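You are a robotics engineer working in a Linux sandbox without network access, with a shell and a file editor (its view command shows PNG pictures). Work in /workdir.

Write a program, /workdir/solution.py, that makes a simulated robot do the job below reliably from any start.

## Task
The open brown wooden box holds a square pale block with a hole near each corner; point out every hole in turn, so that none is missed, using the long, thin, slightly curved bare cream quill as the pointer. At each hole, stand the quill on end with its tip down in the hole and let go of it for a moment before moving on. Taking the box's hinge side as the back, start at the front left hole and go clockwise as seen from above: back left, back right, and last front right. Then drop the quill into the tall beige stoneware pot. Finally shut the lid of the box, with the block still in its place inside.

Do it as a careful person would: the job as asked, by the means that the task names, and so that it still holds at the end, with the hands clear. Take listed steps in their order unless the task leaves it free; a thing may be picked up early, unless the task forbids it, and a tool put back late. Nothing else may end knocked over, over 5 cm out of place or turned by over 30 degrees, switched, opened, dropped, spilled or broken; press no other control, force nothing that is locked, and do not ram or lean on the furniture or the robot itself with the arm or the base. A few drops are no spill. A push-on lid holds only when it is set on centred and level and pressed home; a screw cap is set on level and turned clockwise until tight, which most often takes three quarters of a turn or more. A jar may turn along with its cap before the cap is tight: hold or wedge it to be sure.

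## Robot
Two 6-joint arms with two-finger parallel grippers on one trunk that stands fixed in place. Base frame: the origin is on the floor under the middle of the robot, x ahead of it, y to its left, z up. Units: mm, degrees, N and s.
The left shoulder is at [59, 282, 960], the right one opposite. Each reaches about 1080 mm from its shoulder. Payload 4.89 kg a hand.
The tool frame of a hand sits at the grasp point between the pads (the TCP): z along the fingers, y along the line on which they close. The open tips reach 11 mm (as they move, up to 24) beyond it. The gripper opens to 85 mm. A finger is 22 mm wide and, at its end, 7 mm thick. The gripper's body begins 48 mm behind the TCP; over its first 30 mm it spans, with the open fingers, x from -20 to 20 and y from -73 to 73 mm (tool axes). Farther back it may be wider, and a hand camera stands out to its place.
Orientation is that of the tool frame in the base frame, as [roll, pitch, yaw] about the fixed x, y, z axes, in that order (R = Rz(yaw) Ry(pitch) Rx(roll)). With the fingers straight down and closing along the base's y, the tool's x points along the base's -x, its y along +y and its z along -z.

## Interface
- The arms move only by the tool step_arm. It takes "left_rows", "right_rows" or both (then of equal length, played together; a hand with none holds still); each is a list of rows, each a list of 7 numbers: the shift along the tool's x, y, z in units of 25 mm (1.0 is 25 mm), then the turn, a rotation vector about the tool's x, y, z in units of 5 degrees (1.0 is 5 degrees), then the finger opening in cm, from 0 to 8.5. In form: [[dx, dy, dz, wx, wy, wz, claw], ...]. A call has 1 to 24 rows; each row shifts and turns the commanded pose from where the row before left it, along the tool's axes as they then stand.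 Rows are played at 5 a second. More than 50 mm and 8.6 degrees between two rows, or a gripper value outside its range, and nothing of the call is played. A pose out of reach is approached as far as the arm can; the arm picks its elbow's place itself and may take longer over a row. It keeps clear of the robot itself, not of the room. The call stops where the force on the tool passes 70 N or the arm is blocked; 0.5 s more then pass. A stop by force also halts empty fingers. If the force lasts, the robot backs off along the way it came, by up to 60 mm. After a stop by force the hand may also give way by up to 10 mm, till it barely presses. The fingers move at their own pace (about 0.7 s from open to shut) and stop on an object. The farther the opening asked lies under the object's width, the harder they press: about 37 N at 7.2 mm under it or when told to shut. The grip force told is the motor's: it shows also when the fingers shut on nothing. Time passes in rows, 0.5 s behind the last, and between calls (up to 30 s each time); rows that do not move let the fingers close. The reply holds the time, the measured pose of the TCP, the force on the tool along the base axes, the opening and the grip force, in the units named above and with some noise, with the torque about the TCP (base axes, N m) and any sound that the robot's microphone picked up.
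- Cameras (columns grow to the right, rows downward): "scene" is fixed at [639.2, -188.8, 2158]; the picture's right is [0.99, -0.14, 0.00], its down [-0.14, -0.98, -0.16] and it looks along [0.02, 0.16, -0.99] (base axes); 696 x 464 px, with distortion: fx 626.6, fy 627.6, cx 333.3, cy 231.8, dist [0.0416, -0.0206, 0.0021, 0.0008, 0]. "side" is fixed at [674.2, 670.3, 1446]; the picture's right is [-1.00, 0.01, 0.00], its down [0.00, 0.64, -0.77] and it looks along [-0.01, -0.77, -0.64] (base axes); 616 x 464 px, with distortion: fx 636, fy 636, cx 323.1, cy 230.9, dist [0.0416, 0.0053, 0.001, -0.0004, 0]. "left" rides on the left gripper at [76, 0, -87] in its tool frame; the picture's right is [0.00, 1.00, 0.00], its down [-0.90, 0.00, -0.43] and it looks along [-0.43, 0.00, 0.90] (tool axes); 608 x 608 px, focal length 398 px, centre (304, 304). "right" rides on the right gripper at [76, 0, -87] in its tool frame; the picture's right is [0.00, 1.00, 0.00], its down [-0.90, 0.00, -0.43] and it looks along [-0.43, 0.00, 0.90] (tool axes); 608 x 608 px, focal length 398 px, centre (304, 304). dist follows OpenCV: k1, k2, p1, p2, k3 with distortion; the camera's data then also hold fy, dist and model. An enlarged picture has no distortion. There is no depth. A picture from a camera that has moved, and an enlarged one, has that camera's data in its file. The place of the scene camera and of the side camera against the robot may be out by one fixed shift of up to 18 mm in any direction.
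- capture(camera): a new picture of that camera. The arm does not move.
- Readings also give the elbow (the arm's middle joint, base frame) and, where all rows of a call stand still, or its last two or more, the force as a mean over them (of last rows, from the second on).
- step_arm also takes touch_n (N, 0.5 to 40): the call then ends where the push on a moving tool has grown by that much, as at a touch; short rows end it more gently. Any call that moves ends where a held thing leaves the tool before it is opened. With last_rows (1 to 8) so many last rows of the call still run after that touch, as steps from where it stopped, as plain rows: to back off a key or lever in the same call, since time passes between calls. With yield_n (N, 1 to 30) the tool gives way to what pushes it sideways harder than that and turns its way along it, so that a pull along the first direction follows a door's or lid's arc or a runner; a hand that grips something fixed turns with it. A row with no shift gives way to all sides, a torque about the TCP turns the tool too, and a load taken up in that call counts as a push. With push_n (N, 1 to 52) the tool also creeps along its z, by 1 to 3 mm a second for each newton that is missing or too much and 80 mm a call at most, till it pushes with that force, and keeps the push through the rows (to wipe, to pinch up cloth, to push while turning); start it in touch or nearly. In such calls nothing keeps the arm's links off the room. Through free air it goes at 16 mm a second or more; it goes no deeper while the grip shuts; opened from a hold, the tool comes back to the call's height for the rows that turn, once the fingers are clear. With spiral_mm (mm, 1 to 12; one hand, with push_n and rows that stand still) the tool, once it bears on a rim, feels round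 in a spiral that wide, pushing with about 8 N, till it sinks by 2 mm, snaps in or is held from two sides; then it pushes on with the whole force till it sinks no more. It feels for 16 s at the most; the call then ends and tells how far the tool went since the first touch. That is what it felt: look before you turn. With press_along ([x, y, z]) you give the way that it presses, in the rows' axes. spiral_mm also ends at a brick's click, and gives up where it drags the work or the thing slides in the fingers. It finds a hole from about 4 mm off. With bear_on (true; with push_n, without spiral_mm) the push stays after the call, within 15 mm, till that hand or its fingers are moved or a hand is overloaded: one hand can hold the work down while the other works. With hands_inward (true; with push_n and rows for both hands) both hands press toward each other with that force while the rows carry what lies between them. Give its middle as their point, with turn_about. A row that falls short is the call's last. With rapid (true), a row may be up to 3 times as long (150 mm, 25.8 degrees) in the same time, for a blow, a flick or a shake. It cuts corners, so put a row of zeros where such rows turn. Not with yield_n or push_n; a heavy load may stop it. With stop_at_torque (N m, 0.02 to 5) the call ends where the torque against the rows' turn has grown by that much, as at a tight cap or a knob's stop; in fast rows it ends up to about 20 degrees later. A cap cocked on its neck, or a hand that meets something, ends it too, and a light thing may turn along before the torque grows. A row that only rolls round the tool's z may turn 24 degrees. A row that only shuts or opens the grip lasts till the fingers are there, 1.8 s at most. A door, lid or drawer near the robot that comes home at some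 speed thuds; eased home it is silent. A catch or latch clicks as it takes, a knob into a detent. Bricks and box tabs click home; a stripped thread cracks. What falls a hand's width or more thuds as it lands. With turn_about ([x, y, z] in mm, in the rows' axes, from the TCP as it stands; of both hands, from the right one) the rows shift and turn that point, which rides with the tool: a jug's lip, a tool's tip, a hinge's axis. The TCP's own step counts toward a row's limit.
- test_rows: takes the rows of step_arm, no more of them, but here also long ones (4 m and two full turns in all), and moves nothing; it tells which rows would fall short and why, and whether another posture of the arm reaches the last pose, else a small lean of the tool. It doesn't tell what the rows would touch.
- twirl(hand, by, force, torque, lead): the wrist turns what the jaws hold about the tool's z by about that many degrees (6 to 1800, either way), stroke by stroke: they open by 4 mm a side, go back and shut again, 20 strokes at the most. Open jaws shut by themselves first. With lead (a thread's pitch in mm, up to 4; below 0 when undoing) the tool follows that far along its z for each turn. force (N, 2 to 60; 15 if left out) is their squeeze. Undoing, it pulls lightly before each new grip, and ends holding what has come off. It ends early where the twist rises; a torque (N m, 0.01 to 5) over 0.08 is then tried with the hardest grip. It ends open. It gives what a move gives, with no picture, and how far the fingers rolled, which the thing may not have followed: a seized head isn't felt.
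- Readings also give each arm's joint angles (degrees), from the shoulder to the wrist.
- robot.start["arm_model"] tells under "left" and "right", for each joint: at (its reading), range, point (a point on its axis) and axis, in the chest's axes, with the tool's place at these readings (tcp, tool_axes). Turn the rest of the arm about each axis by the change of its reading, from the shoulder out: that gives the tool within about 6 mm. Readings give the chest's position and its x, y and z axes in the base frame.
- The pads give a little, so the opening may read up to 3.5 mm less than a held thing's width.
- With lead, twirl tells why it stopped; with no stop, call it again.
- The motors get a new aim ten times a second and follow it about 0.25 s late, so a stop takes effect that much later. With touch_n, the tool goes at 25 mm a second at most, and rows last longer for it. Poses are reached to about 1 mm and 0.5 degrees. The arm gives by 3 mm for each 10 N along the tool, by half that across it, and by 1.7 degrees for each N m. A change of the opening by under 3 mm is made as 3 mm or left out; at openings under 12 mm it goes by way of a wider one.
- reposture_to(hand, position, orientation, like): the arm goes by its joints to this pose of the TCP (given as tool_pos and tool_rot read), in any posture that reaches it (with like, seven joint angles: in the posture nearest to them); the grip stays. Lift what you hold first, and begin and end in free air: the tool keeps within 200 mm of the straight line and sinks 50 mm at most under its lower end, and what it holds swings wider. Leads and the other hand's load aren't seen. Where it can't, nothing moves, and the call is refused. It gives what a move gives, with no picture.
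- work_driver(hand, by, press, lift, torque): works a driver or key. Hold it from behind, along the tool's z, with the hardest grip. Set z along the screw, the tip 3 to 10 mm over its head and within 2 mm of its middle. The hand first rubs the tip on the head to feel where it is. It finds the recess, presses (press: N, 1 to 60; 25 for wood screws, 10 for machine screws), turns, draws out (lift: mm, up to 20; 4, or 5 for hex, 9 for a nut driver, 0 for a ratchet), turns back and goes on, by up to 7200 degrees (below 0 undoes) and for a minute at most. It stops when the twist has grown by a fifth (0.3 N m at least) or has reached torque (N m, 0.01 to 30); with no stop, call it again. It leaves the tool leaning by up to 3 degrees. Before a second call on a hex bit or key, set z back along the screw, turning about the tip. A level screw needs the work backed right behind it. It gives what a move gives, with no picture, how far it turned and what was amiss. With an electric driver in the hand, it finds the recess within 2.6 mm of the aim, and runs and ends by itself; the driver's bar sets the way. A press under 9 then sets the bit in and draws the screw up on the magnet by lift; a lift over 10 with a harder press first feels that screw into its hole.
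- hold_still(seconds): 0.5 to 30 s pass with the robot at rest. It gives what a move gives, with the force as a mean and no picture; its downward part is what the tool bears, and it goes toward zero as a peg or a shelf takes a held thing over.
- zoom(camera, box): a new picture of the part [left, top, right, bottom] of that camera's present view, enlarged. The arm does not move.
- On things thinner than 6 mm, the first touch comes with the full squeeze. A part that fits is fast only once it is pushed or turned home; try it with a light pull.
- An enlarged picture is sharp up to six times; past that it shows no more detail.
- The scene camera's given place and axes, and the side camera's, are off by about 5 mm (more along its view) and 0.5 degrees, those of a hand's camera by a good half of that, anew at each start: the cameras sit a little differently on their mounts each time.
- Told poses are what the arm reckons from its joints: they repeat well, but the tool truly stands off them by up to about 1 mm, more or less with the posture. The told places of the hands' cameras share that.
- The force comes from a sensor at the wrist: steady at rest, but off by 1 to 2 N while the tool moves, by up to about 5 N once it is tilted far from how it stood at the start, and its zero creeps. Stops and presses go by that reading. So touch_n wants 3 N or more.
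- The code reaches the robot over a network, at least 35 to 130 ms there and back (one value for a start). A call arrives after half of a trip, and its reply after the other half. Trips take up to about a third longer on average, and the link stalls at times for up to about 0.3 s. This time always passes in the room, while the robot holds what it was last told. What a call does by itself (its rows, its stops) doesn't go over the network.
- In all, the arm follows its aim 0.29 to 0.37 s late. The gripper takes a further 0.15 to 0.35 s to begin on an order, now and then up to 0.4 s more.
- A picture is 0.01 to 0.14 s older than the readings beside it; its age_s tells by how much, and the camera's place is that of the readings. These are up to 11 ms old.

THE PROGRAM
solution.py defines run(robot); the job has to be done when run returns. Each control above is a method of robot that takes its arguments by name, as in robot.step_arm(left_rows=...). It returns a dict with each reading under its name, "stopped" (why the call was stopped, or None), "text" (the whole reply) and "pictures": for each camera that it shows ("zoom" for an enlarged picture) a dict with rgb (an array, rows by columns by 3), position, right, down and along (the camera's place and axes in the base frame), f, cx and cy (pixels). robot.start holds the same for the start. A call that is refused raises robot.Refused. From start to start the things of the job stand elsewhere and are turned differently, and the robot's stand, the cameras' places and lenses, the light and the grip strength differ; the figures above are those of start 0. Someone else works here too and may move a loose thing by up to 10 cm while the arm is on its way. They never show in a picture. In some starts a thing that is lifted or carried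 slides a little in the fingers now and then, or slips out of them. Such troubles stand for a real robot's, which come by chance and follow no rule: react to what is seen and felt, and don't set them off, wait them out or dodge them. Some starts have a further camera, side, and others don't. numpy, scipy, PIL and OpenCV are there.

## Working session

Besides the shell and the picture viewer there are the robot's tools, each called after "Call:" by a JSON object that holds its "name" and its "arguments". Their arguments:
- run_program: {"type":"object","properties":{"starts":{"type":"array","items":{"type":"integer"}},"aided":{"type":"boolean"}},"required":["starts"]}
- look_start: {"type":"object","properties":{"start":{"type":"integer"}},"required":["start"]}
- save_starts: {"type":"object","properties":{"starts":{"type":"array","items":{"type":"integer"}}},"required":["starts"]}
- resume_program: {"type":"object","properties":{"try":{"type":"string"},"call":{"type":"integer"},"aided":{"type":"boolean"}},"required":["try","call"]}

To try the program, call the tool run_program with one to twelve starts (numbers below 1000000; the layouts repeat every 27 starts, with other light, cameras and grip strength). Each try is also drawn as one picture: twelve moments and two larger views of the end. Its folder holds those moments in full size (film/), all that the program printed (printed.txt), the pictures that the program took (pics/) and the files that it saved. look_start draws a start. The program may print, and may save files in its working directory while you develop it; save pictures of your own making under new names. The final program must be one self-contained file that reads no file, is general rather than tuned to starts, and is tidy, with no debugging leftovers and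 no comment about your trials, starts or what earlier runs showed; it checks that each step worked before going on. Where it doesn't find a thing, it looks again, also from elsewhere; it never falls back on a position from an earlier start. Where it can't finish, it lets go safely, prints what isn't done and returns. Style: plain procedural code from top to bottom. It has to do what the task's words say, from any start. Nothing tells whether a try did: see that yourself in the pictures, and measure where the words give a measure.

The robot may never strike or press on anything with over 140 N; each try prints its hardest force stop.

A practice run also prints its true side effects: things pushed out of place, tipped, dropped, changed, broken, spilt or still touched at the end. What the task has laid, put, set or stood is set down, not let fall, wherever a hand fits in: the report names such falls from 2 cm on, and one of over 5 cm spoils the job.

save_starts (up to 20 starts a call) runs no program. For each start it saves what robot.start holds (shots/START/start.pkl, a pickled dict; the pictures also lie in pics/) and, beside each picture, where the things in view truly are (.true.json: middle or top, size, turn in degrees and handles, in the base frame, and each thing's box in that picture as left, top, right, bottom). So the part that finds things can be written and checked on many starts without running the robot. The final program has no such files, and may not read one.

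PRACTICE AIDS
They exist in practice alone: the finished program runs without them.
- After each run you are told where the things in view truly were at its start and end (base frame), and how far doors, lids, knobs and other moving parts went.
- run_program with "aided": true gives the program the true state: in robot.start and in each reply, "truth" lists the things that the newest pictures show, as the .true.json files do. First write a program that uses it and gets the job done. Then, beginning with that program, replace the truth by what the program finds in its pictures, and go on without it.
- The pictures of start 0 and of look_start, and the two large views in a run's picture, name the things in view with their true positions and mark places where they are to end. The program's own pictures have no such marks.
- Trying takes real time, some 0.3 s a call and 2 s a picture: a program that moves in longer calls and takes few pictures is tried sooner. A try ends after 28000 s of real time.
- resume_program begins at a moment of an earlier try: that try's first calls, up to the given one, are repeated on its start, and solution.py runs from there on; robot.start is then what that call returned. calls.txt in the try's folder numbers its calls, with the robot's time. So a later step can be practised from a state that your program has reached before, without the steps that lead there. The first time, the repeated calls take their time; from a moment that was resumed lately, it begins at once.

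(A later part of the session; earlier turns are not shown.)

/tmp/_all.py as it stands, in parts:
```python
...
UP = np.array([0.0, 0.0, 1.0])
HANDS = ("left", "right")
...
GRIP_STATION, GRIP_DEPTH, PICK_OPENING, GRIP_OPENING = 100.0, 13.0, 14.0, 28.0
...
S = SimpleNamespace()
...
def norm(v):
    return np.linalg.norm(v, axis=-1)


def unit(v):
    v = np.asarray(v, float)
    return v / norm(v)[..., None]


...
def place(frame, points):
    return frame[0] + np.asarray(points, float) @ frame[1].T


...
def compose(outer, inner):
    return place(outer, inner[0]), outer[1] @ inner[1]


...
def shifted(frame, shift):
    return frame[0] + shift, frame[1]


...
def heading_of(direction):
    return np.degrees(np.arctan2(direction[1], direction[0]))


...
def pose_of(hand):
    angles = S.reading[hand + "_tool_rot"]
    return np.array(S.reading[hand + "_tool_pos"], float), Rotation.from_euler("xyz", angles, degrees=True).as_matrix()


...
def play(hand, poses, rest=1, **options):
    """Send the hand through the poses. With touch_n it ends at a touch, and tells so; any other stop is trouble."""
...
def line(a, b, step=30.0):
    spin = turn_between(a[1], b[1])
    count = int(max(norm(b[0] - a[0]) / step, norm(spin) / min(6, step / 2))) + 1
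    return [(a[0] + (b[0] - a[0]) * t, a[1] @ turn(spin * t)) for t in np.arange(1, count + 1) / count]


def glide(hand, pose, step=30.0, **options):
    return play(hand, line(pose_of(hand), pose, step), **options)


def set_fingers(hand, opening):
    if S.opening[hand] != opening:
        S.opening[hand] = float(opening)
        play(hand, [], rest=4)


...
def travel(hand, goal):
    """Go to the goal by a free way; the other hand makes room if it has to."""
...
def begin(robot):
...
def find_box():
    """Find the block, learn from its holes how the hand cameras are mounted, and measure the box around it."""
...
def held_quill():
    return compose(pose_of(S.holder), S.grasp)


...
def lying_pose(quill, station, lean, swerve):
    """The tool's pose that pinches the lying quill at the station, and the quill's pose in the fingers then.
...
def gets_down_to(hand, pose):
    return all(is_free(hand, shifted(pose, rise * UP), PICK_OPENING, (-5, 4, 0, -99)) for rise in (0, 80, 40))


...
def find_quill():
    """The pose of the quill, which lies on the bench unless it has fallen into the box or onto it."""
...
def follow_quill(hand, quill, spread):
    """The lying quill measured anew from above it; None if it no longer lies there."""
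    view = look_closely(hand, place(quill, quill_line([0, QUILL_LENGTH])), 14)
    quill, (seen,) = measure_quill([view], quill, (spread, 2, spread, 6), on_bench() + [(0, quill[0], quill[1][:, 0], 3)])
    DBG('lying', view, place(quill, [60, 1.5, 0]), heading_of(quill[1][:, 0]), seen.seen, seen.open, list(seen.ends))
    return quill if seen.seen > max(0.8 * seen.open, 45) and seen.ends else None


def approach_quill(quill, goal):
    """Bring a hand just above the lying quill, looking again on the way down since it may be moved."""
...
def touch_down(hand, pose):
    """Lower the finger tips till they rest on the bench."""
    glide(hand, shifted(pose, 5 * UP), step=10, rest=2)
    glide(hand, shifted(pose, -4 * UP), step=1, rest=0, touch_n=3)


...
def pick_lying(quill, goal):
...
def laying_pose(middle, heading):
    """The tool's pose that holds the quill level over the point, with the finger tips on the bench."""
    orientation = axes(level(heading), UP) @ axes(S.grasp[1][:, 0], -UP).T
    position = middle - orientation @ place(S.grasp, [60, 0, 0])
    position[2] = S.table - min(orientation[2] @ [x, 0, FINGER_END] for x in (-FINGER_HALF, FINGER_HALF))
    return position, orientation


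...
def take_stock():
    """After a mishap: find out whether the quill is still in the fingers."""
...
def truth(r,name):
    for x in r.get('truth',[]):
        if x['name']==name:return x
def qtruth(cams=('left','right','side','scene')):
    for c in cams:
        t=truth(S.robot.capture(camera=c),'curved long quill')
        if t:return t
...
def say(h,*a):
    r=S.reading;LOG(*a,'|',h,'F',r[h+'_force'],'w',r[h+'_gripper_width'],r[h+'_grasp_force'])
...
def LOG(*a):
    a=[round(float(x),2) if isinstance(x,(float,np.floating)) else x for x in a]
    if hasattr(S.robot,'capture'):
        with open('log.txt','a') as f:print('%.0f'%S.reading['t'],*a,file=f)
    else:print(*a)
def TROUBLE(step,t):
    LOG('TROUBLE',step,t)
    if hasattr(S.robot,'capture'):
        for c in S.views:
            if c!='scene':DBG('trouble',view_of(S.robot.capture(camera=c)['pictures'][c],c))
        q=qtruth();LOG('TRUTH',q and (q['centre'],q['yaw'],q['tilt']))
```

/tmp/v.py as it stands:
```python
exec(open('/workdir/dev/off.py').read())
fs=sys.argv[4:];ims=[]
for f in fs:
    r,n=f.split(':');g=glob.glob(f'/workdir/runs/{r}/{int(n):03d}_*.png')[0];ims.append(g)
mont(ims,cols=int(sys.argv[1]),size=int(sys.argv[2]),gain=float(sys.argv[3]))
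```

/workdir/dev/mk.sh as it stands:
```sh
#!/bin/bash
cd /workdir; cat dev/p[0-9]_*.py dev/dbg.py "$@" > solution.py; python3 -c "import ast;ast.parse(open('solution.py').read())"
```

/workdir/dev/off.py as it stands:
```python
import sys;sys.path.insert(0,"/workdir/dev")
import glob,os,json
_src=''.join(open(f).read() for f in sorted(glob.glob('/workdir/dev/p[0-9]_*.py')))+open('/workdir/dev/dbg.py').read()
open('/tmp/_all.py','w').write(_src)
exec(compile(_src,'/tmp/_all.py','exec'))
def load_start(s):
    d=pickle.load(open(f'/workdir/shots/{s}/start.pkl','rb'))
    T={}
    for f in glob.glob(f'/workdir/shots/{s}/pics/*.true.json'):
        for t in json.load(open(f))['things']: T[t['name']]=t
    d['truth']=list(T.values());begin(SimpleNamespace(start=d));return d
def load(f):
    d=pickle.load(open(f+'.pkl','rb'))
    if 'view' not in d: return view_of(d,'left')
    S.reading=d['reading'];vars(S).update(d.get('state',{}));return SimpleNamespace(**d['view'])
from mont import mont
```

Call:
{"name": "run_program", "arguments": {"starts": [7,3,0,5,17,10], "aided": true}}

```text
start 7: the program ran to its end; ended at 125 s after 65 calls; force stops 0; side effects: quill upright curved is still touched; picture: runs/018_start7/film.png
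truly, at the start (base frame, mm): curved long quill middle [702.0, -178.0, 762.0], turned -136.0 degrees; first jig hole top [811.0, 219.0, 771.0], turned -90.0 degrees; third jig hole top [849.0, 219.0, 771.0], turned -90.0 degrees; fourth jig hole top [849.0, 181.0, 771.0], turned -90.0 degrees; second jig hole top [811.0, 181.0, 771.0], turned -90.0 degrees; stoneware feather pot middle [749.0, -331.0, 822.0], turned -178.0 degrees; chair box lid middle [882.0, 200.0, 882.0], turned to 92.1 degrees (shut 0.0, open 105.0); wooden chair box middle [830.0, 200.0, 795.0], turned -90.0 degrees; four-hole leg jig middle [830.0, 200.0, 774.0], turned -90.0 degrees
truly, at the end (base frame, mm): curved long quill middle [693.0, -188.0, 887.0], turned -136.0 degrees; first jig hole top [811.0, 219.0, 771.0], turned -90.0 degrees; third jig hole top [849.0, 219.0, 771.0], turned -90.0 degrees; fourth jig hole top [849.0, 181.0, 771.0], turned -90.0 degrees; second jig hole top [811.0, 181.0, 771.0], turned -90.0 degrees; stoneware feather pot middle [749.0, -331.0, 822.0], turned -178.0 degrees; chair box lid middle [882.0, 200.0, 882.0], turned to 92.1 degrees (shut 0.0, open 105.0); white soaking dish middle [995.0, -430.0, 780.0], turned -90.0 degrees; dark grey feather middle [982.0, 40.0, 763.0], turned 65.0 degrees; barred wing feather middle [1069.0, -64.0, 764.0], turned -21.0 degrees; white goose feather middle [1080.0, -246.0, 770.0], turned -1.0 degrees; long feather tray middle [1080.0, -285.0, 770.0], turned -90.0 degrees; barred tail feather middle [1084.0, -287.0, 770.0], turned 0.0 degrees; tan downy feather middle [1095.0, -38.0, 764.0], turned -12.0 degrees; speckled pheasant feather middle [1091.0, -53.0, 763.0], turned -11.0 degrees
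truly, parts that move: chair box lid turns from 0 (shut) to 105 (open) degrees: 92.1 at the start, 92.1 to 92.1 on the way, 92.1 at the end

start 3: the program ran to its end; ended at 142 s after 78 calls; force stops 0; side effects: quill upright curved is still touched; picture: runs/018_start3/film.png
truly, at the start (base frame, mm): curved long quill middle [770.0, -152.0, 762.0], turned -180.0 degrees; first jig hole top [761.0, 169.0, 771.0], turned -90.0 degrees; third jig hole top [799.0, 169.0, 771.0], turned -90.0 degrees; fourth jig hole top [799.0, 131.0, 771.0], turned -90.0 degrees; second jig hole top [761.0, 131.0, 771.0], turned -90.0 degrees; stoneware feather pot middle [799.0, -315.0, 822.0], turned 139.0 degrees; chair box lid middle [832.0, 150.0, 882.0], turned to 92.1 degrees (shut 0.0, open 105.0)
truly, at the end (base frame, mm): curved long quill middle [766.0, -152.0, 896.0], turned 179.0 degrees; first jig hole top [761.0, 169.0, 771.0], turned -90.0 degrees; third jig hole top [799.0, 169.0, 771.0], turned -90.0 degrees; fourth jig hole top [799.0, 131.0, 771.0], turned -90.0 degrees; second jig hole top [761.0, 131.0, 771.0], turned -90.0 degrees; stoneware feather pot middle [799.0, -315.0, 822.0], turned 139.0 degrees; chair box lid middle [832.0, 150.0, 882.0], turned to 92.1 degrees (shut 0.0, open 105.0); dark grey feather middle [932.0, -10.0, 763.0], turned 65.0 degrees; wooden chair box middle [780.0, 150.0, 795.0], turned -90.0 degrees; barred wing feather middle [1019.0, -114.0, 764.0], turned -21.0 degrees; four-hole leg jig middle [780.0, 150.0, 774.0], turned -90.0 degrees; thick quill rail middle [981.0, 35.0, 762.0], turned -112.0 degrees; tan downy feather middle [1045.0, -88.0, 764.0], turned -12.0 degrees; speckled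 pheasant feather middle [1041.0, -103.0, 763.0], turned -11.0 degrees; small spotted feather middle [1010.0, 24.0, 763.0], turned 6.0 degrees; white goose feather middle [1030.0, -296.0, 770.0], turned -1.0 degrees
truly, parts that move: chair box lid turns from 0 (shut) to 105 (open) degrees: 92.1 at the start, 92.1 to 92.1 on the way, 92.1 at the end

start 0: the program ran to its end; ended at 94 s after 45 calls; force stops 0; side effects: none; picture: runs/018_start0/film.png
truly, at the start (base frame, mm): curved long quill middle [716.0, 117.0, 762.0], turned -86.0 degrees; first jig hole top [811.0, 169.0, 771.0], turned -90.0 degrees; third jig hole top [849.0, 169.0, 771.0], turned -90.0 degrees; fourth jig hole top [849.0, 131.0, 771.0], turned -90.0 degrees; second jig hole top [811.0, 131.0, 771.0], turned -90.0 degrees; stoneware feather pot middle [830.0, -304.0, 822.0], turned -6.0 degrees; chair box lid middle [882.0, 150.0, 882.0], turned to 92.1 degrees (shut 0.0, open 105.0)
truly, at the end (base frame, mm): curved long quill middle [716.0, 117.0, 762.0], turned -86.0 degrees; first jig hole top [811.0, 169.0, 771.0], turned -90.0 degrees; third jig hole top [849.0, 169.0, 771.0], turned -90.0 degrees; fourth jig hole top [849.0, 131.0, 771.0], turned -90.0 degrees; second jig hole top [811.0, 131.0, 771.0], turned -90.0 degrees; stoneware feather pot middle [830.0, -304.0, 822.0], turned -6.0 degrees; chair box lid middle [882.0, 150.0, 882.0], turned to 92.1 degrees (shut 0.0, open 105.0); wooden chair box middle [830.0, 150.0, 795.0], turned -90.0 degrees; four-hole leg jig middle [830.0, 150.0, 774.0], turned -90.0 degrees; dark grey feather middle [982.0, -10.0, 763.0], turned 65.0 degrees; thick quill rail middle [1031.0, 35.0, 762.0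], turned -112.0 degrees; pencil middle [1025.0, 275.0, 764.0], turned 3.0 degrees; small spotted feather middle [1060.0, 24.0, 763.0], turned 6.0 degrees; pointed clear quill tube middle [1090.0, 68.0, 762.0], turned -92.0 degrees
truly, parts that move: chair box lid turns from 0 (shut) to 105 (open) degrees: 92.1 at the start, 92.1 to 92.1 on the way, 92.1 at the end

start 5: the program ran to its end; ended at 143 s after 72 calls; force stops 0; side effects: none; picture: runs/018_start5/film.png
truly, at the start (base frame, mm): curved long quill middle [682.0, 106.0, 762.0], turned 26.0 degrees; first jig hole top [761.0, 269.0, 771.0], turned -90.0 degrees; third jig hole top [799.0, 269.0, 771.0], turned -90.0 degrees; fourth jig hole top [799.0, 231.0, 771.0], turned -90.0 degrees; second jig hole top [761.0, 231.0, 771.0], turned -90.0 degrees; stoneware feather pot middle [775.0, -81.0, 822.0], turned -115.0 degrees; chair box lid middle [832.0, 250.0, 882.0], turned to 92.1 degrees (shut 0.0, open 105.0)
truly, at the end (base frame, mm): curved long quill middle [753.0, 114.0, 762.0], turned 27.0 degrees; first jig hole top [761.0, 269.0, 771.0], turned -90.0 degrees; third jig hole top [799.0, 269.0, 771.0], turned -90.0 degrees; fourth jig hole top [799.0, 231.0, 771.0], turned -90.0 degrees; second jig hole top [761.0, 231.0, 771.0], turned -90.0 degrees; stoneware feather pot middle [775.0, -81.0, 822.0], turned -115.0 degrees; chair box lid middle [832.0, 250.0, 882.0], turned to 92.1 degrees (shut 0.0, open 105.0); wooden chair box middle [780.0, 250.0, 795.0], turned -90.0 degrees; four-hole leg jig middle [780.0, 250.0, 774.0], turned -90.0 degrees; dark grey feather middle [932.0, 90.0, 763.0], turned 65.0 degrees; thick quill rail middle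 [981.0, 135.0, 762.0], turned -112.0 degrees; feather barb middle [989.0, 82.0, 760.0], turned -144.0 degrees; pith flake middle [1000.0, 64.0, 760.0], turned -100.0 degrees; small spotted feather middle [1010.0, 125.0, 763.0], turned 6.0 degrees; pointed clear quill tube middle [1040.0, 168.0, 762.0], turned -92.0 degrees; thin clear quill tube middle [1042.0, 99.0, 761.0], turned -54.0 degrees
truly, parts that move: chair box lid turns from 0 (shut) to 105 (open) degrees: 92.1 at the start, 92.1 to 92.1 on the way, 92.1 at the end

start 17: the program ran to its end; ended at 532 s after 279 calls; force stops 0; side effects: none; picture: runs/018_start17/film.png
truly, at the start (base frame, mm): curved long quill middle [638.0, -176.0, 762.0], turned 78.0 degrees; first jig hole top [761.0, 219.0, 771.0], turned -90.0 degrees; third jig hole top [799.0, 219.0, 771.0], turned -90.0 degrees; fourth jig hole top [799.0, 181.0, 771.0], turned -90.0 degrees; second jig hole top [761.0, 181.0, 771.0], turned -90.0 degrees; stoneware feather pot middle [751.0, 44.0, 822.0], turned 51.0 degrees; chair box lid middle [832.0, 200.0, 882.0], turned to 92.1 degrees (shut 0.0, open 105.0)
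truly, at the end (base frame, mm): curved long quill middle [633.0, -177.0, 762.0], turned 62.0 degrees; first jig hole top [761.0, 219.0, 771.0], turned -90.0 degrees; third jig hole top [799.0, 219.0, 771.0], turned -90.0 degrees; fourth jig hole top [799.0, 181.0, 771.0], turned -90.0 degrees; second jig hole top [761.0, 181.0, 771.0], turned -90.0 degrees; stoneware feather pot middle [751.0, 44.0, 822.0], turned 51.0 degrees; chair box lid middle [832.0, 200.0, 882.0], turned to 92.1 degrees (shut 0.0, open 105.0); dark grey feather middle [932.0, 40.0, 763.0], turned 65.0 degrees; wooden chair box middle [780.0, 200.0, 795.0], turned -90.0 degrees; four-hole leg jig middle [780.0, 200.0, 774.0], turned -90.0 degrees; barred wing feather middle [1019.0, -64.0, 764.0], turned -21.0 degrees; white goose feather middle [1030.0, -246.0, 770.0], turned -1.0 degrees; long feather tray middle [1030.0, -285.0, 770.0], turned -90.0 degrees; barred tail feather middle [1034.0, -287.0, 770.0], turned 0.0 degrees; tan downy feather middle [1045.0, -38.0, 764.0], turned -12.0 degrees; thick quill rail middle [981.0, 85.0, 762.0], turned -112.0 degrees
truly, parts that move: chair box lid turns from 0 (shut) to 105 (open) degrees: 92.1 at the start, 92.1 to 92.1 on the way, 92.1 at the end

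start 10: the program ran to its end; ended at 267 s after 138 calls; force stops 0; side effects: quill upright curved on the floor; picture: runs/018_start10/film.png
truly, at the start (base frame, mm): curved long quill middle [732.0, -13.0, 762.0], turned 121.0 degrees; first jig hole top [811.0, 169.0, 771.0], turned -90.0 degrees; third jig hole top [849.0, 169.0, 771.0], turned -90.0 degrees; fourth jig hole top [849.0, 131.0, 771.0], turned -90.0 degrees; second jig hole top [811.0, 131.0, 771.0], turned -90.0 degrees; stoneware feather pot middle [793.0, -282.0, 822.0], turned 132.0 degrees; chair box lid middle [882.0, 150.0, 882.0], turned to 92.1 degrees (shut 0.0, open 105.0)
truly, at the end (base frame, mm): curved long quill middle [577.0, -94.0, 2.0], turned -85.0 degrees; first jig hole top [811.0, 169.0, 771.0], turned -90.0 degrees; third jig hole top [849.0, 169.0, 771.0], turned -90.0 degrees; fourth jig hole top [849.0, 131.0, 771.0], turned -90.0 degrees; second jig hole top [811.0, 131.0, 771.0], turned -90.0 degrees; stoneware feather pot middle [793.0, -282.0, 822.0], turned 132.0 degrees; chair box lid middle [882.0, 150.0, 882.0], turned to 92.1 degrees (shut 0.0, open 105.0); wooden chair box middle [830.0, 150.0, 795.0], turned -90.0 degrees; four-hole leg jig middle [830.0, 150.0, 774.0], turned -90.0 degrees; dark grey feather middle [982.0, -10.0, 763.0], turned 65.0 degrees; thick quill rail middle [1031.0, 35.0, 762.0], turned -112.0 degrees; small spotted feather middle [1060.0, 24.0, 763.0], turned 6.0 degrees; thin clear quill tube middle [1092.0, -1.0, 761.0], turned -54.0 degrees; pointed clear quill tube middle [1090.0, 68.0, 762.0], turned -92.0 degrees; barred wing feather middle [1069.0, -114.0, 764.0], turned -21.0 degrees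; tan downy feather middle [1095.0, -88.0, 764.0], turned -12.0 degrees
truly, parts that move: chair box lid turns from 0 (shut) to 105 (open) degrees: 92.1 at the start, 92.1 to 92.1 on the way, 92.1 at the end
```

```bash
cd /workdir; for d in runs/018_start*; do echo "${d##*/}: $(grep -E '^[0-9]+ (grip|pinched|LOST|carried|TROUBLE|TRUTH|nogrip) ' $d/log.txt | sed -E 's/^[0-9]+ grip (l|r)[a-z]* /\1/; s/^[0-9]+ pinched.* w ([0-9.]+) ([0-9.]+)/w\1@\2/;s/^[0-9]+ carried.* w ([0-9.]+) ([0-9.]+)/c\1/; s/^([0-9]+) LOST [a-z]* stopped in row ([0-9]+).*/LOST!\1r\2/; s/, /,/g' | tr '\n' ' ')"; done; tail -3 runs/018_start0/log.txt; tail -5 runs/018_start5/log.txt
```

```text
018_start0: 92 nogrip 20 92 nogrip 0 92 nogrip 20 92 nogrip 0 92 nogrip 10 92 nogrip 20 92 nogrip 0 92 nogrip 10 92 nogrip 20 92 nogrip 0 92 nogrip 20 92 nogrip 0 
018_start10: l(100.0,20,0) w2.9@38.3 c2.9 l(100.0,0,0) w3.6@40.1 c3.6 l(100.0,20,0) w2.9@38.1 c2.9 l(100.0,0,0) w3.6@39.0 c3.6 l(100.0,10,0) w2.9@38.7 LOST!261r10 261 TROUBLE 10 the quill has left the fingers 267 TRUTH ([577.0,-94.0,2.0],-85.0,180) 
018_start17: l(100.0,20,0) w3.2@24.4 c2.8 l(100.0,0,0) w3.5@26.2 c3.5 l(100.0,20,0) w3.2@24.5 c2.8 l(100.0,0,0) w3.5@24.9 c3.5 l(100.0,10,0) w3.2@24.8 c2.8 l(100.0,20,0) w3.2@24.4 c2.8 l(100.0,0,0) w3.5@25.4 c3.5 l(100.0,10,0) w3.2@6.9 c2.8 l(100.0,20,0) w2.8@24.8 c2.8 l(100.0,0,0) w3.5@25.8 c3.5 l(100.0,20,0) w3.2@25.0 c3.2 l(100.0,0,0) w3.5@25.1 c3.2 
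018_start3: l(100.0,20,0) w3.2@18.7 LOST!104r7 104 TROUBLE 20 the quill has left the fingers 109 TRUTH ([770.0,-153.0,762.0],180.0,0) l(100.0,0,0) w3.6@19.7 140 TROUBLE 0 a pose is out of reach 142 TRUTH ([766.0,-152.0,896.0],179.0,6) 
018_start5: l(100.0,20,180) l(100.0,20,180) w3.3@27.7 c3.3 143 nogrip 0 143 nogrip 20 143 nogrip 0 143 nogrip 10 143 nogrip 20 143 nogrip 0 143 nogrip 10 143 nogrip 20 143 nogrip 0 143 nogrip 20 143 nogrip 0 
018_start7: l(100.0,20,0) w3.2@19.0 124 TROUBLE 20 a pose is out of reach 125 TRUTH ([693.0,-188.0,887.0],-136.0,24) 
92 nogrip 0
92 nogrip 20
92 nogrip 0
143 nogrip 10
143 nogrip 20
143 nogrip 0
143 nogrip 20
143 nogrip 0
```

```bash
cd /workdir; for d in runs/01[5-7]_start*; do echo "${d##*/}: $(grep -E '^[0-9]+ (grasp|pinched|LOST|in|pot \[) ?' $d/log.txt | python3 -c "
import sys,re
o=[]
for l in sys.stdin:
    if ' grasp ' in l:
        m=re.search(r'moved \[(.*?)\]',l);v=[float(x) for x in m[1].split()];o.append('(%.0f,%.0f,%.0f)'%tuple(v))
    elif 'pinched' in l:o.append('|')
    elif 'LOST' in l:o.append('LOST')
print(' '.join(o))")"; done; python3 /tmp/v.py 4 320 0.6 018_start17:$(ls runs/018_start17 | grep held.png | sed -n 1p | cut -c1-3) 018_start17:$(ls runs/018_start17 | grep held.png | sed -n 2p | cut -c1-3) 018_start17:$(ls runs/018_start17 | grep held.png | sed -n 3p | cut -c1-3) 018_start17:$(ls runs/018_start17 | grep held.png | sed -n 4p | cut -c1-3) 018_start10:$(ls runs/018_start10 | grep held.png | sed -n 1p | cut -c1-3) 018_start10:$(ls runs/018_start10 | grep held.png | sed -n 2p | cut -c1-3) 018_start10:$(ls runs/018_start10 | grep held.png | sed -n 9p | cut -c1-3) 018_start7:$(ls runs/018_start7 | grep held.png | sed -n 1p | cut -c1-3)
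```

```text
015_start0: (2,0,1) (0,1,0) (-1,1,0) (-1,1,1) (-2,-0,-3) (0,-0,0)
015_start4: (-0,1,-1) (-1,1,1) (-0,-1,-0) (-0,0,0) (-0,-0,-1) (-1,2,-0) (-1,2,-0) (-1,2,-0) (-1,2,-0)
016_start0: | (2,0,1) (0,1,0) | (0,1,0) | (0,1,1) | (0,0,-0) |
016_start1: | (0,2,-0) (-0,0,0) | (-0,1,0) | (-3,1,-4) (0,0,-0) (-0,0,1) (-0,0,0) | (-1,1,1) |
016_start2: | (-0,1,-1) (-0,1,1) | (-0,1,0) | (-0,3,-0) (2,1,2) (-0,-1,-1) (-0,-0,0) (-0,-0,0) (1,-0,1) (8,1,8) (0,-0,-0) | (-0,0,0) |
016_start4: | | (1,1,-1) (1,1,2) | (0,1,-1) | (-1,2,1) | (-0,1,-0) |
016_start6: | (-0,0,0) (-6,-1,-3) (-0,0,-0) (-0,-0,-0) (-0,1,0) (-0,0,-0) (-0,-0,-0) (10,3,4) (-0,0,-0) | (0,1,-1) | (-2,1,-1) | (-0,1,0) |
016_start9: | | | (0,-3,0) (-1,-1,-1) | (1,-2,-1) | (0,-1,-1) | (-1,-1,1) (-1,0,-1) |
017_start0: | LOST | LOST
017_start10: | (-0,0,-0) (0,1,0) | (1,-0,0) | (0,0,0) | (-0,0,1) |
017_start15: | | (1,0,-0) (-0,0,0) | (-0,1,0) | (-1,1,0) | (-1,1,1) |
017_start17: | (-0,1,-1) (-0,1,0) | (0,1,-1) | (-1,1,1) | (-1,1,1) |
017_start3: | LOST | (-0,6,0) (-0,0,-0) | (-0,1,0) | (-1,0,1) | (-0,0,1) |
017_start5: | (-0,2,0) (0,0,-0) | (0,0,-0) | (-0,1,0) | (-1,1,2) |
017_start7: | LOST | LOST | LOST | | (1,-5,-2) (-0,-1,0) | (0,0,-0) | (0,1,-0) | (-0,1,0)
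017_start8: | | (-1,1,-1) (0,0,1) | (1,1,-0) | (0,0,-0) | (-1,1,1) |
```

View /tmp/m.png

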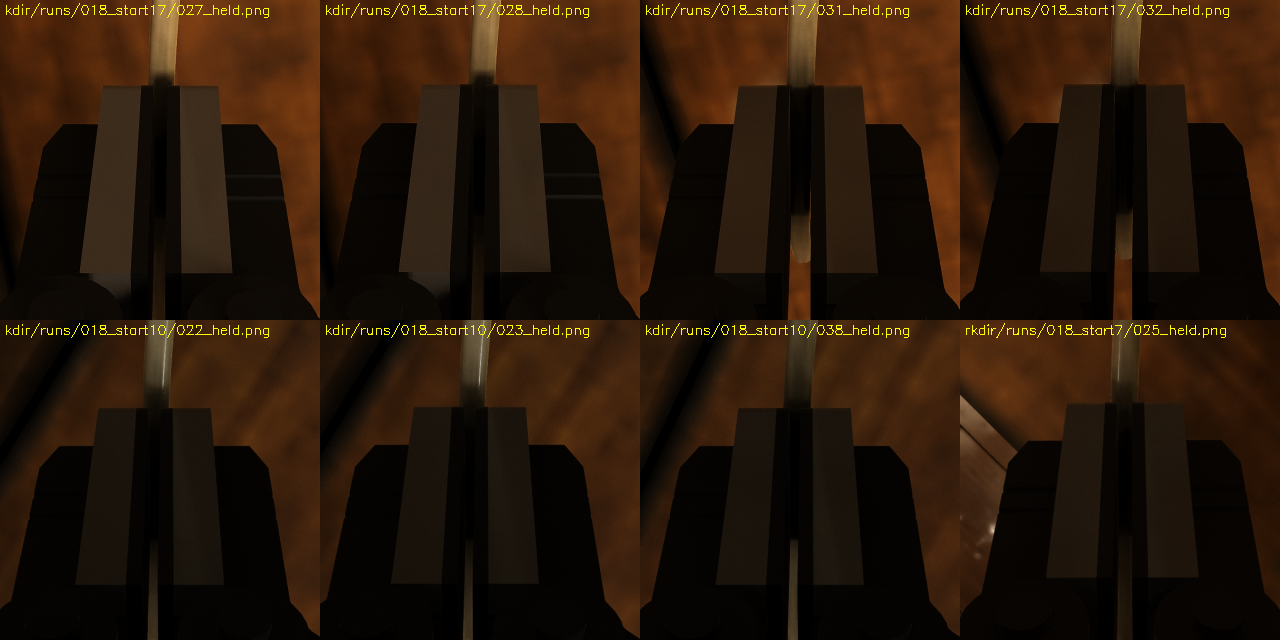

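```bash
cd /workdir; cat > /tmp/x1.py <<'E'

def run(robot):
    begin(robot)
    find_box();S.pot=np.array([*truth(robot.start,'stoneware feather pot')['centre'][:2],885.])
    quill=find_quill()
    for lean in [0,20,0,20,0,20,0,20,0,20,0,20,0,20,0,20,0,20,0,20]:
        try:
            hs=[(h,(100.,lean,a)) for a in (0,180) for h in HANDS if gets_down_to(h,lying_pose(quill,100.,lean,a)[0])]
            if not hs: LOG('nogrip',lean);continue
            globals()['working_grip']=lambda q,g,s=0:hs[0]
            pick_lying(quill,0)
            h=S.holder;p0=pose_of(h)
            back=unit((S.arms[h].base-p0[0])*[1,1,0])
            far=(p0[0]+25*UP,p0[1]);low=shifted(p0,-35*UP)
            play(h,(line(p0,low,28)+line(low,p0,28))*6,rest=20)
            say(h,'carried',lean)
            pose=shifted(p0,-70*UP)
            touch_down(h,pose);quill=held_quill();S.holder=None;set_fingers(h,PICK_OPENING);glide(h,shifted(pose,80*UP),step=15)
        except Trouble as t:
            LOG('TROUBLE',lean,t);take_stock();S.lost=None
            q=qtruth();LOG('TRUTH',q and (q['centre'],q['yaw'],q['tilt']))
            if q is None or abs(q['centre'][2]-762)>2:return
            quill=find_quill()
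E
dev/mk.sh /tmp/x1.py
```

```text
(no output)
```

Call:
{"name": "run_program", "arguments": {"starts": [7,3,10,2], "aided": true}}

```text
start 7: the program ran to its end; ended at 773 s after 398 calls; force stops 0; side effects: none; picture: runs/019_start7/film.png
truly, at the start (base frame, mm): curved long quill middle [702.0, -178.0, 762.0], turned -136.0 degrees; first jig hole top [811.0, 219.0, 771.0], turned -90.0 degrees; third jig hole top [849.0, 219.0, 771.0], turned -90.0 degrees; fourth jig hole top [849.0, 181.0, 771.0], turned -90.0 degrees; second jig hole top [811.0, 181.0, 771.0], turned -90.0 degrees; stoneware feather pot middle [749.0, -331.0, 822.0], turned -178.0 degrees; chair box lid middle [882.0, 200.0, 882.0], turned to 92.1 degrees (shut 0.0, open 105.0); wooden chair box middle [830.0, 200.0, 795.0], turned -90.0 degrees; four-hole leg jig middle [830.0, 200.0, 774.0], turned -90.0 degrees
truly, at the end (base frame, mm): curved long quill middle [729.0, -163.0, 762.0], turned -139.0 degrees; first jig hole top [811.0, 219.0, 771.0], turned -90.0 degrees; third jig hole top [849.0, 219.0, 771.0], turned -90.0 degrees; fourth jig hole top [849.0, 181.0, 771.0], turned -90.0 degrees; second jig hole top [811.0, 181.0, 771.0], turned -90.0 degrees; stoneware feather pot middle [749.0, -331.0, 822.0], turned -178.0 degrees; chair box lid middle [882.0, 200.0, 882.0], turned to 92.1 degrees (shut 0.0, open 105.0); white soaking dish middle [995.0, -430.0, 780.0], turned -90.0 degrees; dark grey feather middle [982.0, 40.0, 763.0], turned 65.0 degrees; long feather tray middle [1080.0, -285.0, 770.0], turned -90.0 degrees; barred wing feather middle [1069.0, -64.0, 764.0], turned -21.0 degrees; white goose feather middle [1080.0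, -246.0, 770.0], turned -1.0 degrees; barred tail feather middle [1084.0, -287.0, 770.0], turned 0.0 degrees; wooden chair box middle [830.0, 200.0, 795.0], turned -90.0 degrees; four-hole leg jig middle [830.0, 200.0, 774.0], turned -90.0 degrees; tan downy feather middle [1095.0, -38.0, 764.0], turned -12.0 degrees
truly, parts that move: chair box lid turns from 0 (shut) to 105 (open) degrees: 92.1 at the start, 92.1 to 92.1 on the way, 92.1 at the end

start 3: the program ran to its end; ended at 741 s after 407 calls; force stops 0; side effects: none; picture: runs/019_start3/film.png
truly, at the start (base frame, mm): curved long quill middle [770.0, -152.0, 762.0], turned -180.0 degrees; first jig hole top [761.0, 169.0, 771.0], turned -90.0 degrees; third jig hole top [799.0, 169.0, 771.0], turned -90.0 degrees; fourth jig hole top [799.0, 131.0, 771.0], turned -90.0 degrees; second jig hole top [761.0, 131.0, 771.0], turned -90.0 degrees; stoneware feather pot middle [799.0, -315.0, 822.0], turned 139.0 degrees; chair box lid middle [832.0, 150.0, 882.0], turned to 92.1 degrees (shut 0.0, open 105.0)
truly, at the end (base frame, mm): curved long quill middle [822.0, -108.0, 762.0], turned 158.0 degrees; first jig hole top [761.0, 169.0, 771.0], turned -90.0 degrees; third jig hole top [799.0, 169.0, 771.0], turned -90.0 degrees; fourth jig hole top [799.0, 131.0, 771.0], turned -90.0 degrees; second jig hole top [761.0, 131.0, 771.0], turned -90.0 degrees; stoneware feather pot middle [799.0, -315.0, 822.0], turned 139.0 degrees; chair box lid middle [832.0, 150.0, 882.0], turned to 92.1 degrees (shut 0.0, open 105.0); wooden chair box middle [780.0, 150.0, 795.0], turned -90.0 degrees; four-hole leg jig middle [780.0, 150.0, 774.0], turned -90.0 degrees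; dark grey feather middle [933.0, -10.0, 763.0], turned 66.0 degrees; thick quill rail middle [981.0, 35.0, 762.0], turned -112.0 degrees; barred wing feather middle [1019.0, -114.0, 764.0], turned -21.0 degrees; tan downy feather middle [1045.0, -88.0, 764.0], turned -12.0 degrees; feather wisp middle [1038.0, -74.0, 761.0], turned 65.0 degrees; white quill offcut middle [1033.0, -55.0, 762.0], turned -34.0 degrees; pencil middle [975.0, 275.0, 764.0], turned 3.0 degrees
truly, parts that move: chair box lid turns from 0 (shut) to 105 (open) degrees: 92.1 at the start, 92.1 to 92.1 on the way, 92.1 at the end

start 10: the program ran to its end; ended at 845 s after 479 calls; force stops 0; side effects: none; picture: runs/019_start10/film.png
truly, at the start (base frame, mm): curved long quill middle [732.0, -13.0, 762.0], turned 121.0 degrees; first jig hole top [811.0, 169.0, 771.0], turned -90.0 degrees; third jig hole top [849.0, 169.0, 771.0], turned -90.0 degrees; fourth jig hole top [849.0, 131.0, 771.0], turned -90.0 degrees; second jig hole top [811.0, 131.0, 771.0], turned -90.0 degrees; stoneware feather pot middle [793.0, -282.0, 822.0], turned 132.0 degrees; chair box lid middle [882.0, 150.0, 882.0], turned to 92.1 degrees (shut 0.0, open 105.0)
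truly, at the end (base frame, mm): curved long quill middle [792.0, -123.0, 762.0], turned 136.0 degrees; first jig hole top [811.0, 169.0, 771.0], turned -90.0 degrees; third jig hole top [849.0, 169.0, 771.0], turned -90.0 degrees; fourth jig hole top [849.0, 131.0, 771.0], turned -90.0 degrees; second jig hole top [811.0, 131.0, 771.0], turned -90.0 degrees; stoneware feather pot middle [793.0, -282.0, 822.0], turned 132.0 degrees; chair box lid middle [882.0, 150.0, 882.0], turned to 92.1 degrees (shut 0.0, open 105.0); dark grey feather middle [982.0, -10.0, 763.0], turned 65.0 degrees; wooden chair box middle [830.0, 150.0, 795.0], turned -90.0 degrees; four-hole leg jig middle [830.0, 150.0, 774.0], turned -90.0 degrees; thick quill rail middle [1031.0, 35.0, 762.0], turned -112.0 degrees; barred wing feather middle [1069.0, -114.0, 764.0], turned -21.0 degrees; tan downy feather middle [1095.0, -88.0, 764.0], turned -12.0 degrees; small spotted feather middle [1060.0, 24.0, 763.0], turned 6.0 degrees; speckled pheasant feather middle [1091.0, -103.0, 763.0], turned -11.0 degrees; thin clear quill tube middle [1092.0, -1.0, 761.0], turned -54.0 degrees
truly, parts that move: chair box lid turns from 0 (shut) to 105 (open) degrees: 92.1 at the start, 92.1 to 92.1 on the way, 92.1 at the end

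start 2: the program ran to its end; ended at 738 s after 384 calls; force stops 0; side effects: none; picture: runs/019_start2/film.png
truly, at the start (base frame, mm): curved long quill middle [731.0, 15.0, 762.0], turned -76.0 degrees; first jig hole top [861.0, 219.0, 771.0], turned -90.0 degrees; third jig hole top [899.0, 219.0, 771.0], turned -90.0 degrees; fourth jig hole top [899.0, 181.0, 771.0], turned -90.0 degrees; second jig hole top [861.0, 181.0, 771.0], turned -90.0 degrees; stoneware feather pot middle [811.0, -158.0, 822.0], turned 138.0 degrees; chair box lid middle [932.0, 200.0, 882.0], turned to 92.1 degrees (shut 0.0, open 105.0)
truly, at the end (base frame, mm): curved long quill middle [734.0, 34.0, 762.0], turned -61.0 degrees; first jig hole top [861.0, 219.0, 771.0], turned -90.0 degrees; third jig hole top [899.0, 219.0, 771.0], turned -90.0 degrees; fourth jig hole top [899.0, 181.0, 771.0], turned -90.0 degrees; second jig hole top [861.0, 181.0, 771.0], turned -90.0 degrees; stoneware feather pot middle [811.0, -158.0, 822.0], turned 138.0 degrees; chair box lid middle [932.0, 200.0, 882.0], turned to 92.1 degrees (shut 0.0, open 105.0); wooden chair box middle [880.0, 200.0, 795.0], turned -90.0 degrees; four-hole leg jig middle [880.0, 200.0, 774.0], turned -90.0 degrees; dark grey feather middle [1032.0, 40.0, 763.0], turned 65.0 degrees; thick quill rail middle [1081.0, 85.0, 762.0], turned -112.0 degrees; barred wing feather middle [1119.0, -64.0, 764.0], turned -21.0 degrees; small spotted feather middle [1110.0, 74.0, 763.0], turned 6.0 degrees; tan downy feather middle [1145.0, -38.0, 764.0], turned -12.0 degrees; short quill rail middle [1157.0, 30.0, 762.0], turned -92.0 degrees; pointed clear quill tube middle [1140.0,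 118.0, 762.0], turned -92.0 degrees
truly, parts that move: chair box lid turns from 0 (shut) to 105 (open) degrees: 92.1 at the start, 92.1 to 92.1 on the way, 92.1 at the end
```

```bash
cd /workdir; cat > dev/g.sh <<'E'
for d in /workdir/runs/$1_start*; do echo "${d##*/}: $(grep -E '^[0-9]+ (grip|pinched|LOST|carried|TROUBLE|TRUTH|nogrip) ' $d/log.txt | sed -E 's/^[0-9]+ grip (l|r)[a-z]* /\1/; s/^[0-9]+ pinched.* w ([0-9.]+) ([0-9.]+)/w\1/;s/^[0-9]+ carried.* w ([0-9.]+) ([0-9.]+)/c\1/; s/^([0-9]+) LOST [a-z]* stopped in row ([0-9]+).*/LOST!\1r\2/; s/, /,/g; s/100.0,//; s/.*TROUBLE.*has left.*//' | tr '\n' ' ')"; done
E
bash dev/g.sh 019
```

```text
019_start10: l(0,0) 110 TROUBLE 0 the quill is no longer where it was seen 110 TRUTH ([736.0,-84.0,762.0],120.0,0) l(20,0) w2.9 c2.9 l(0,0) w3.6 LOST!184r7  189 TRUTH ([774.0,-134.0,762.0],113.0,180) l(20,0) w3.2 c3.2 l(0,0) w3.6 c3.6 l(20,0) w3.2 c3.2 l(0,0) w3.6 c3.6 l(20,0) w3.2 c3.2 l(0,0) w3.6 c3.6 l(20,0) w3.2 c3.2 l(0,0) l(0,0) l(0,0) l(0,0) 467 TROUBLE 0 the quill is no longer where it was seen 467 TRUTH ([781.0,-129.0,762.0],123.0,180) l(20,0) w3.2 c3.2 l(0,0) l(0,0) l(0,0) l(0,0) 553 TROUBLE 0 the quill is no longer where it was seen 553 TRUTH ([781.0,-129.0,762.0],125.0,180) l(20,0) w3.2 c3.2 l(0,0) l(0,0) l(0,0) l(0,0) w3.6 c3.6 l(20,0) w3.2 c3.2 l(0,0) l(0,0) l(0,0) w3.6 c3.6 l(20,0) w3.2 c3.2 l(0,0) l(0,0) w3.6 c3.6 l(20,0) w3.2 c3.2 
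019_start2: l(0,0) w3.6 c3.6 l(20,0) w3.1 c2.8 l(0,0) w3.6 c3.6 l(20,0) w3.1 c3.1 l(0,0) w3.6 LOST!234r7  239 TRUTH ([731.0,15.0,762.0],-84.0,180) l(20,0) w3.1 c3.1 l(0,0) w3.6 c3.1 l(20,0) w3.1 c2.8 l(0,0) w3.6 c3.6 l(20,0) w3.1 c3.1 l(0,0) w3.6 c3.6 l(20,0) w3.1 c3.1 l(0,0) w3.6 c3.6 l(20,0) w3.1 c3.1 l(0,0) w3.6 LOST!556r7  562 TRUTH ([730.0,28.0,762.0],-56.0,0) l(20,0) w2.8 c2.8 l(0,0) w3.6 c3.6 l(20,0) w3.1 c2.8 l(0,0) w3.6 c3.6 l(20,0) w2.8 c2.8 
019_start3: l(0,0) w3.6 c3.6 l(20,0) w2.7 LOST!135r7  140 TRUTH ([771.0,-154.0,762.0],177.0,0) l(0,0) w3.6 c3.6 l(20,0) w2.7 c2.7 l(0,0) w3.6 c3.6 l(20,0) w2.7 c2.7 l(0,0) w3.6 c3.6 l(20,0) w2.7 c2.7 l(0,0) w3.6 c3.6 l(20,0) w2.7 c2.7 l(0,0) w3.6 c3.6 l(20,0) w2.7 LOST!456r6  461 TRUTH ([793.0,-92.0,762.0],-150.0,0) l(0,0) w3.2 c3.2 l(20,0) w2.7 LOST!527r24  532 TRUTH ([804.0,-113.0,762.0],175.0,0) l(0,0) w3.6 c3.6 l(20,0) w2.7 c2.7 l(0,0) w3.6 c3.6 l(20,0) w3.2 c2.7 l(0,0) w3.6 c3.6 l(20,0) w2.7 LOST!724r18  729 TRUTH ([822.0,-108.0,762.0],158.0,0) 
019_start7: l(0,0) 124 TROUBLE 0 the fingers missed the quill 124 TRUTH ([702.0,-178.0,762.0],-136.0,0) l(20,0) w3.2 c3.2 l(0,0) w3.5 c3.2 l(20,0) w3.2 c2.9 l(0,0) w3.5 c3.5 l(20,0) w3.2 c3.2 l(0,0) w3.5 c3.5 l(20,0) w3.2 c3.2 l(0,0) w3.5 c3.5 l(20,0) w3.2 c3.2 l(0,0) w3.5 c3.5 l(20,0) w3.2 c3.2 l(0,0) w3.5 c3.5 l(20,0) w3.2 LOST!562r24  567 TRUTH ([726.0,-173.0,762.0],-148.0,180) l(0,0) w3.5 c3.2 l(20,0) w3.2 c3.2 l(0,0) w3.5 c3.5 l(20,0) w3.2 c3.2 l(0,0) w3.5 c3.5 l(20,0) w3.2 c3.2 
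```

```bash
cd /workdir; cat > /tmp/x1.py <<'E'

def run(robot):
    begin(robot)
    find_box();S.pot=np.array([*truth(robot.start,'stoneware feather pot')['centre'][:2],885.])
    quill=find_quill();rng=np.random.default_rng(1);fresh=True;home=place(quill,[60,0,0])
    for n in range(104):
        told,slow=[(0.,0),(2.2,0),(0.,1),(2.2,1)][n%4]
        try:
            if fresh:
                for _ in range(3):
                    hs=[(h,(100.,20,a)) for a in (0,) for h in HANDS if gets_down_to(h,lying_pose(quill,100.,20,a)[0])]
                    globals()['working_grip']=lambda q,g,s=0:hs[0] if hs else None
                    if hs and norm(place(quill,[60,0,0])-home)<70:break
                    pick_lying(quill,0);h=S.holder
                    p=laying_pose(home*[1,1,0]+762*UP,hd0);travel(h,shifted(p,50*UP));touch_down(h,p);quill=held_quill();S.holder=None;set_fingers(h,14);glide(h,shifted(p,80*UP))
                    quill=find_quill()
                if n==0:hd0=heading_of(quill[1][:,0])
                h,pose,grasp=approach_quill(quill,0);fresh=False
            touch_down(h,pose)
            play(h,[shifted(pose_of(h),-1.2*UP)],rest=0)
            set_fingers(h,told);play(h,[],rest=3);r0=(S.reading[h+'_gripper_width'],S.reading[h+'_grasp_force'])
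            globals()['holds']=lambda h:S.reading[h+'_grasp_force']>1.5 and S.reading[h+'_gripper_width']>1.2
            S.holder,S.grasp=h,grasp;was=place(held_quill(),[60,0,0]);phase='lift'
            p0=shifted(pose,70*UP);low=shifted(p0,-35*UP)
            if slow:play(h,line(pose_of(h),p0,5))
            else:play(h,line(pose_of(h),shifted(pose,15*UP),5)+line(shifted(pose,15*UP),p0,20))
            phase='carry'
            play(h,(line(p0,low,5)+line(low,p0,5))*2 if slow else (line(p0,low,28)+line(low,p0,28))*8)
            LOG('R',told,slow,'ok',*r0,S.reading[h+'_gripper_width'],S.reading[h+'_grasp_force'])
            phase='lay'
            glide(h,shifted(pose,5*UP),step=5 if slow else 20)
            glide(h,shifted(pose,-4*UP),step=1,rest=0,touch_n=3);S.holder=None;set_fingers(h,PICK_OPENING);glide(h,shifted(pose,14*UP),step=15)
            if n%4==n//4%4:
                quill=follow_quill(h,compose(pose,grasp),3) or find_quill();fresh=True
        except Trouble as t:
            S.holder and take_stock();S.lost=None;fresh=True
            q=qtruth()
            LOG('R',told,slow,'LOST',*r0,phase,str(t)[:20].replace(' ','_'),q and round(norm(np.array(q['centre'])-was)))
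            if q is None or abs(q['centre'][2]-762)>2:return
            quill=find_quill()
E
dev/mk.sh /tmp/x1.py
```

```text
(no output)
```

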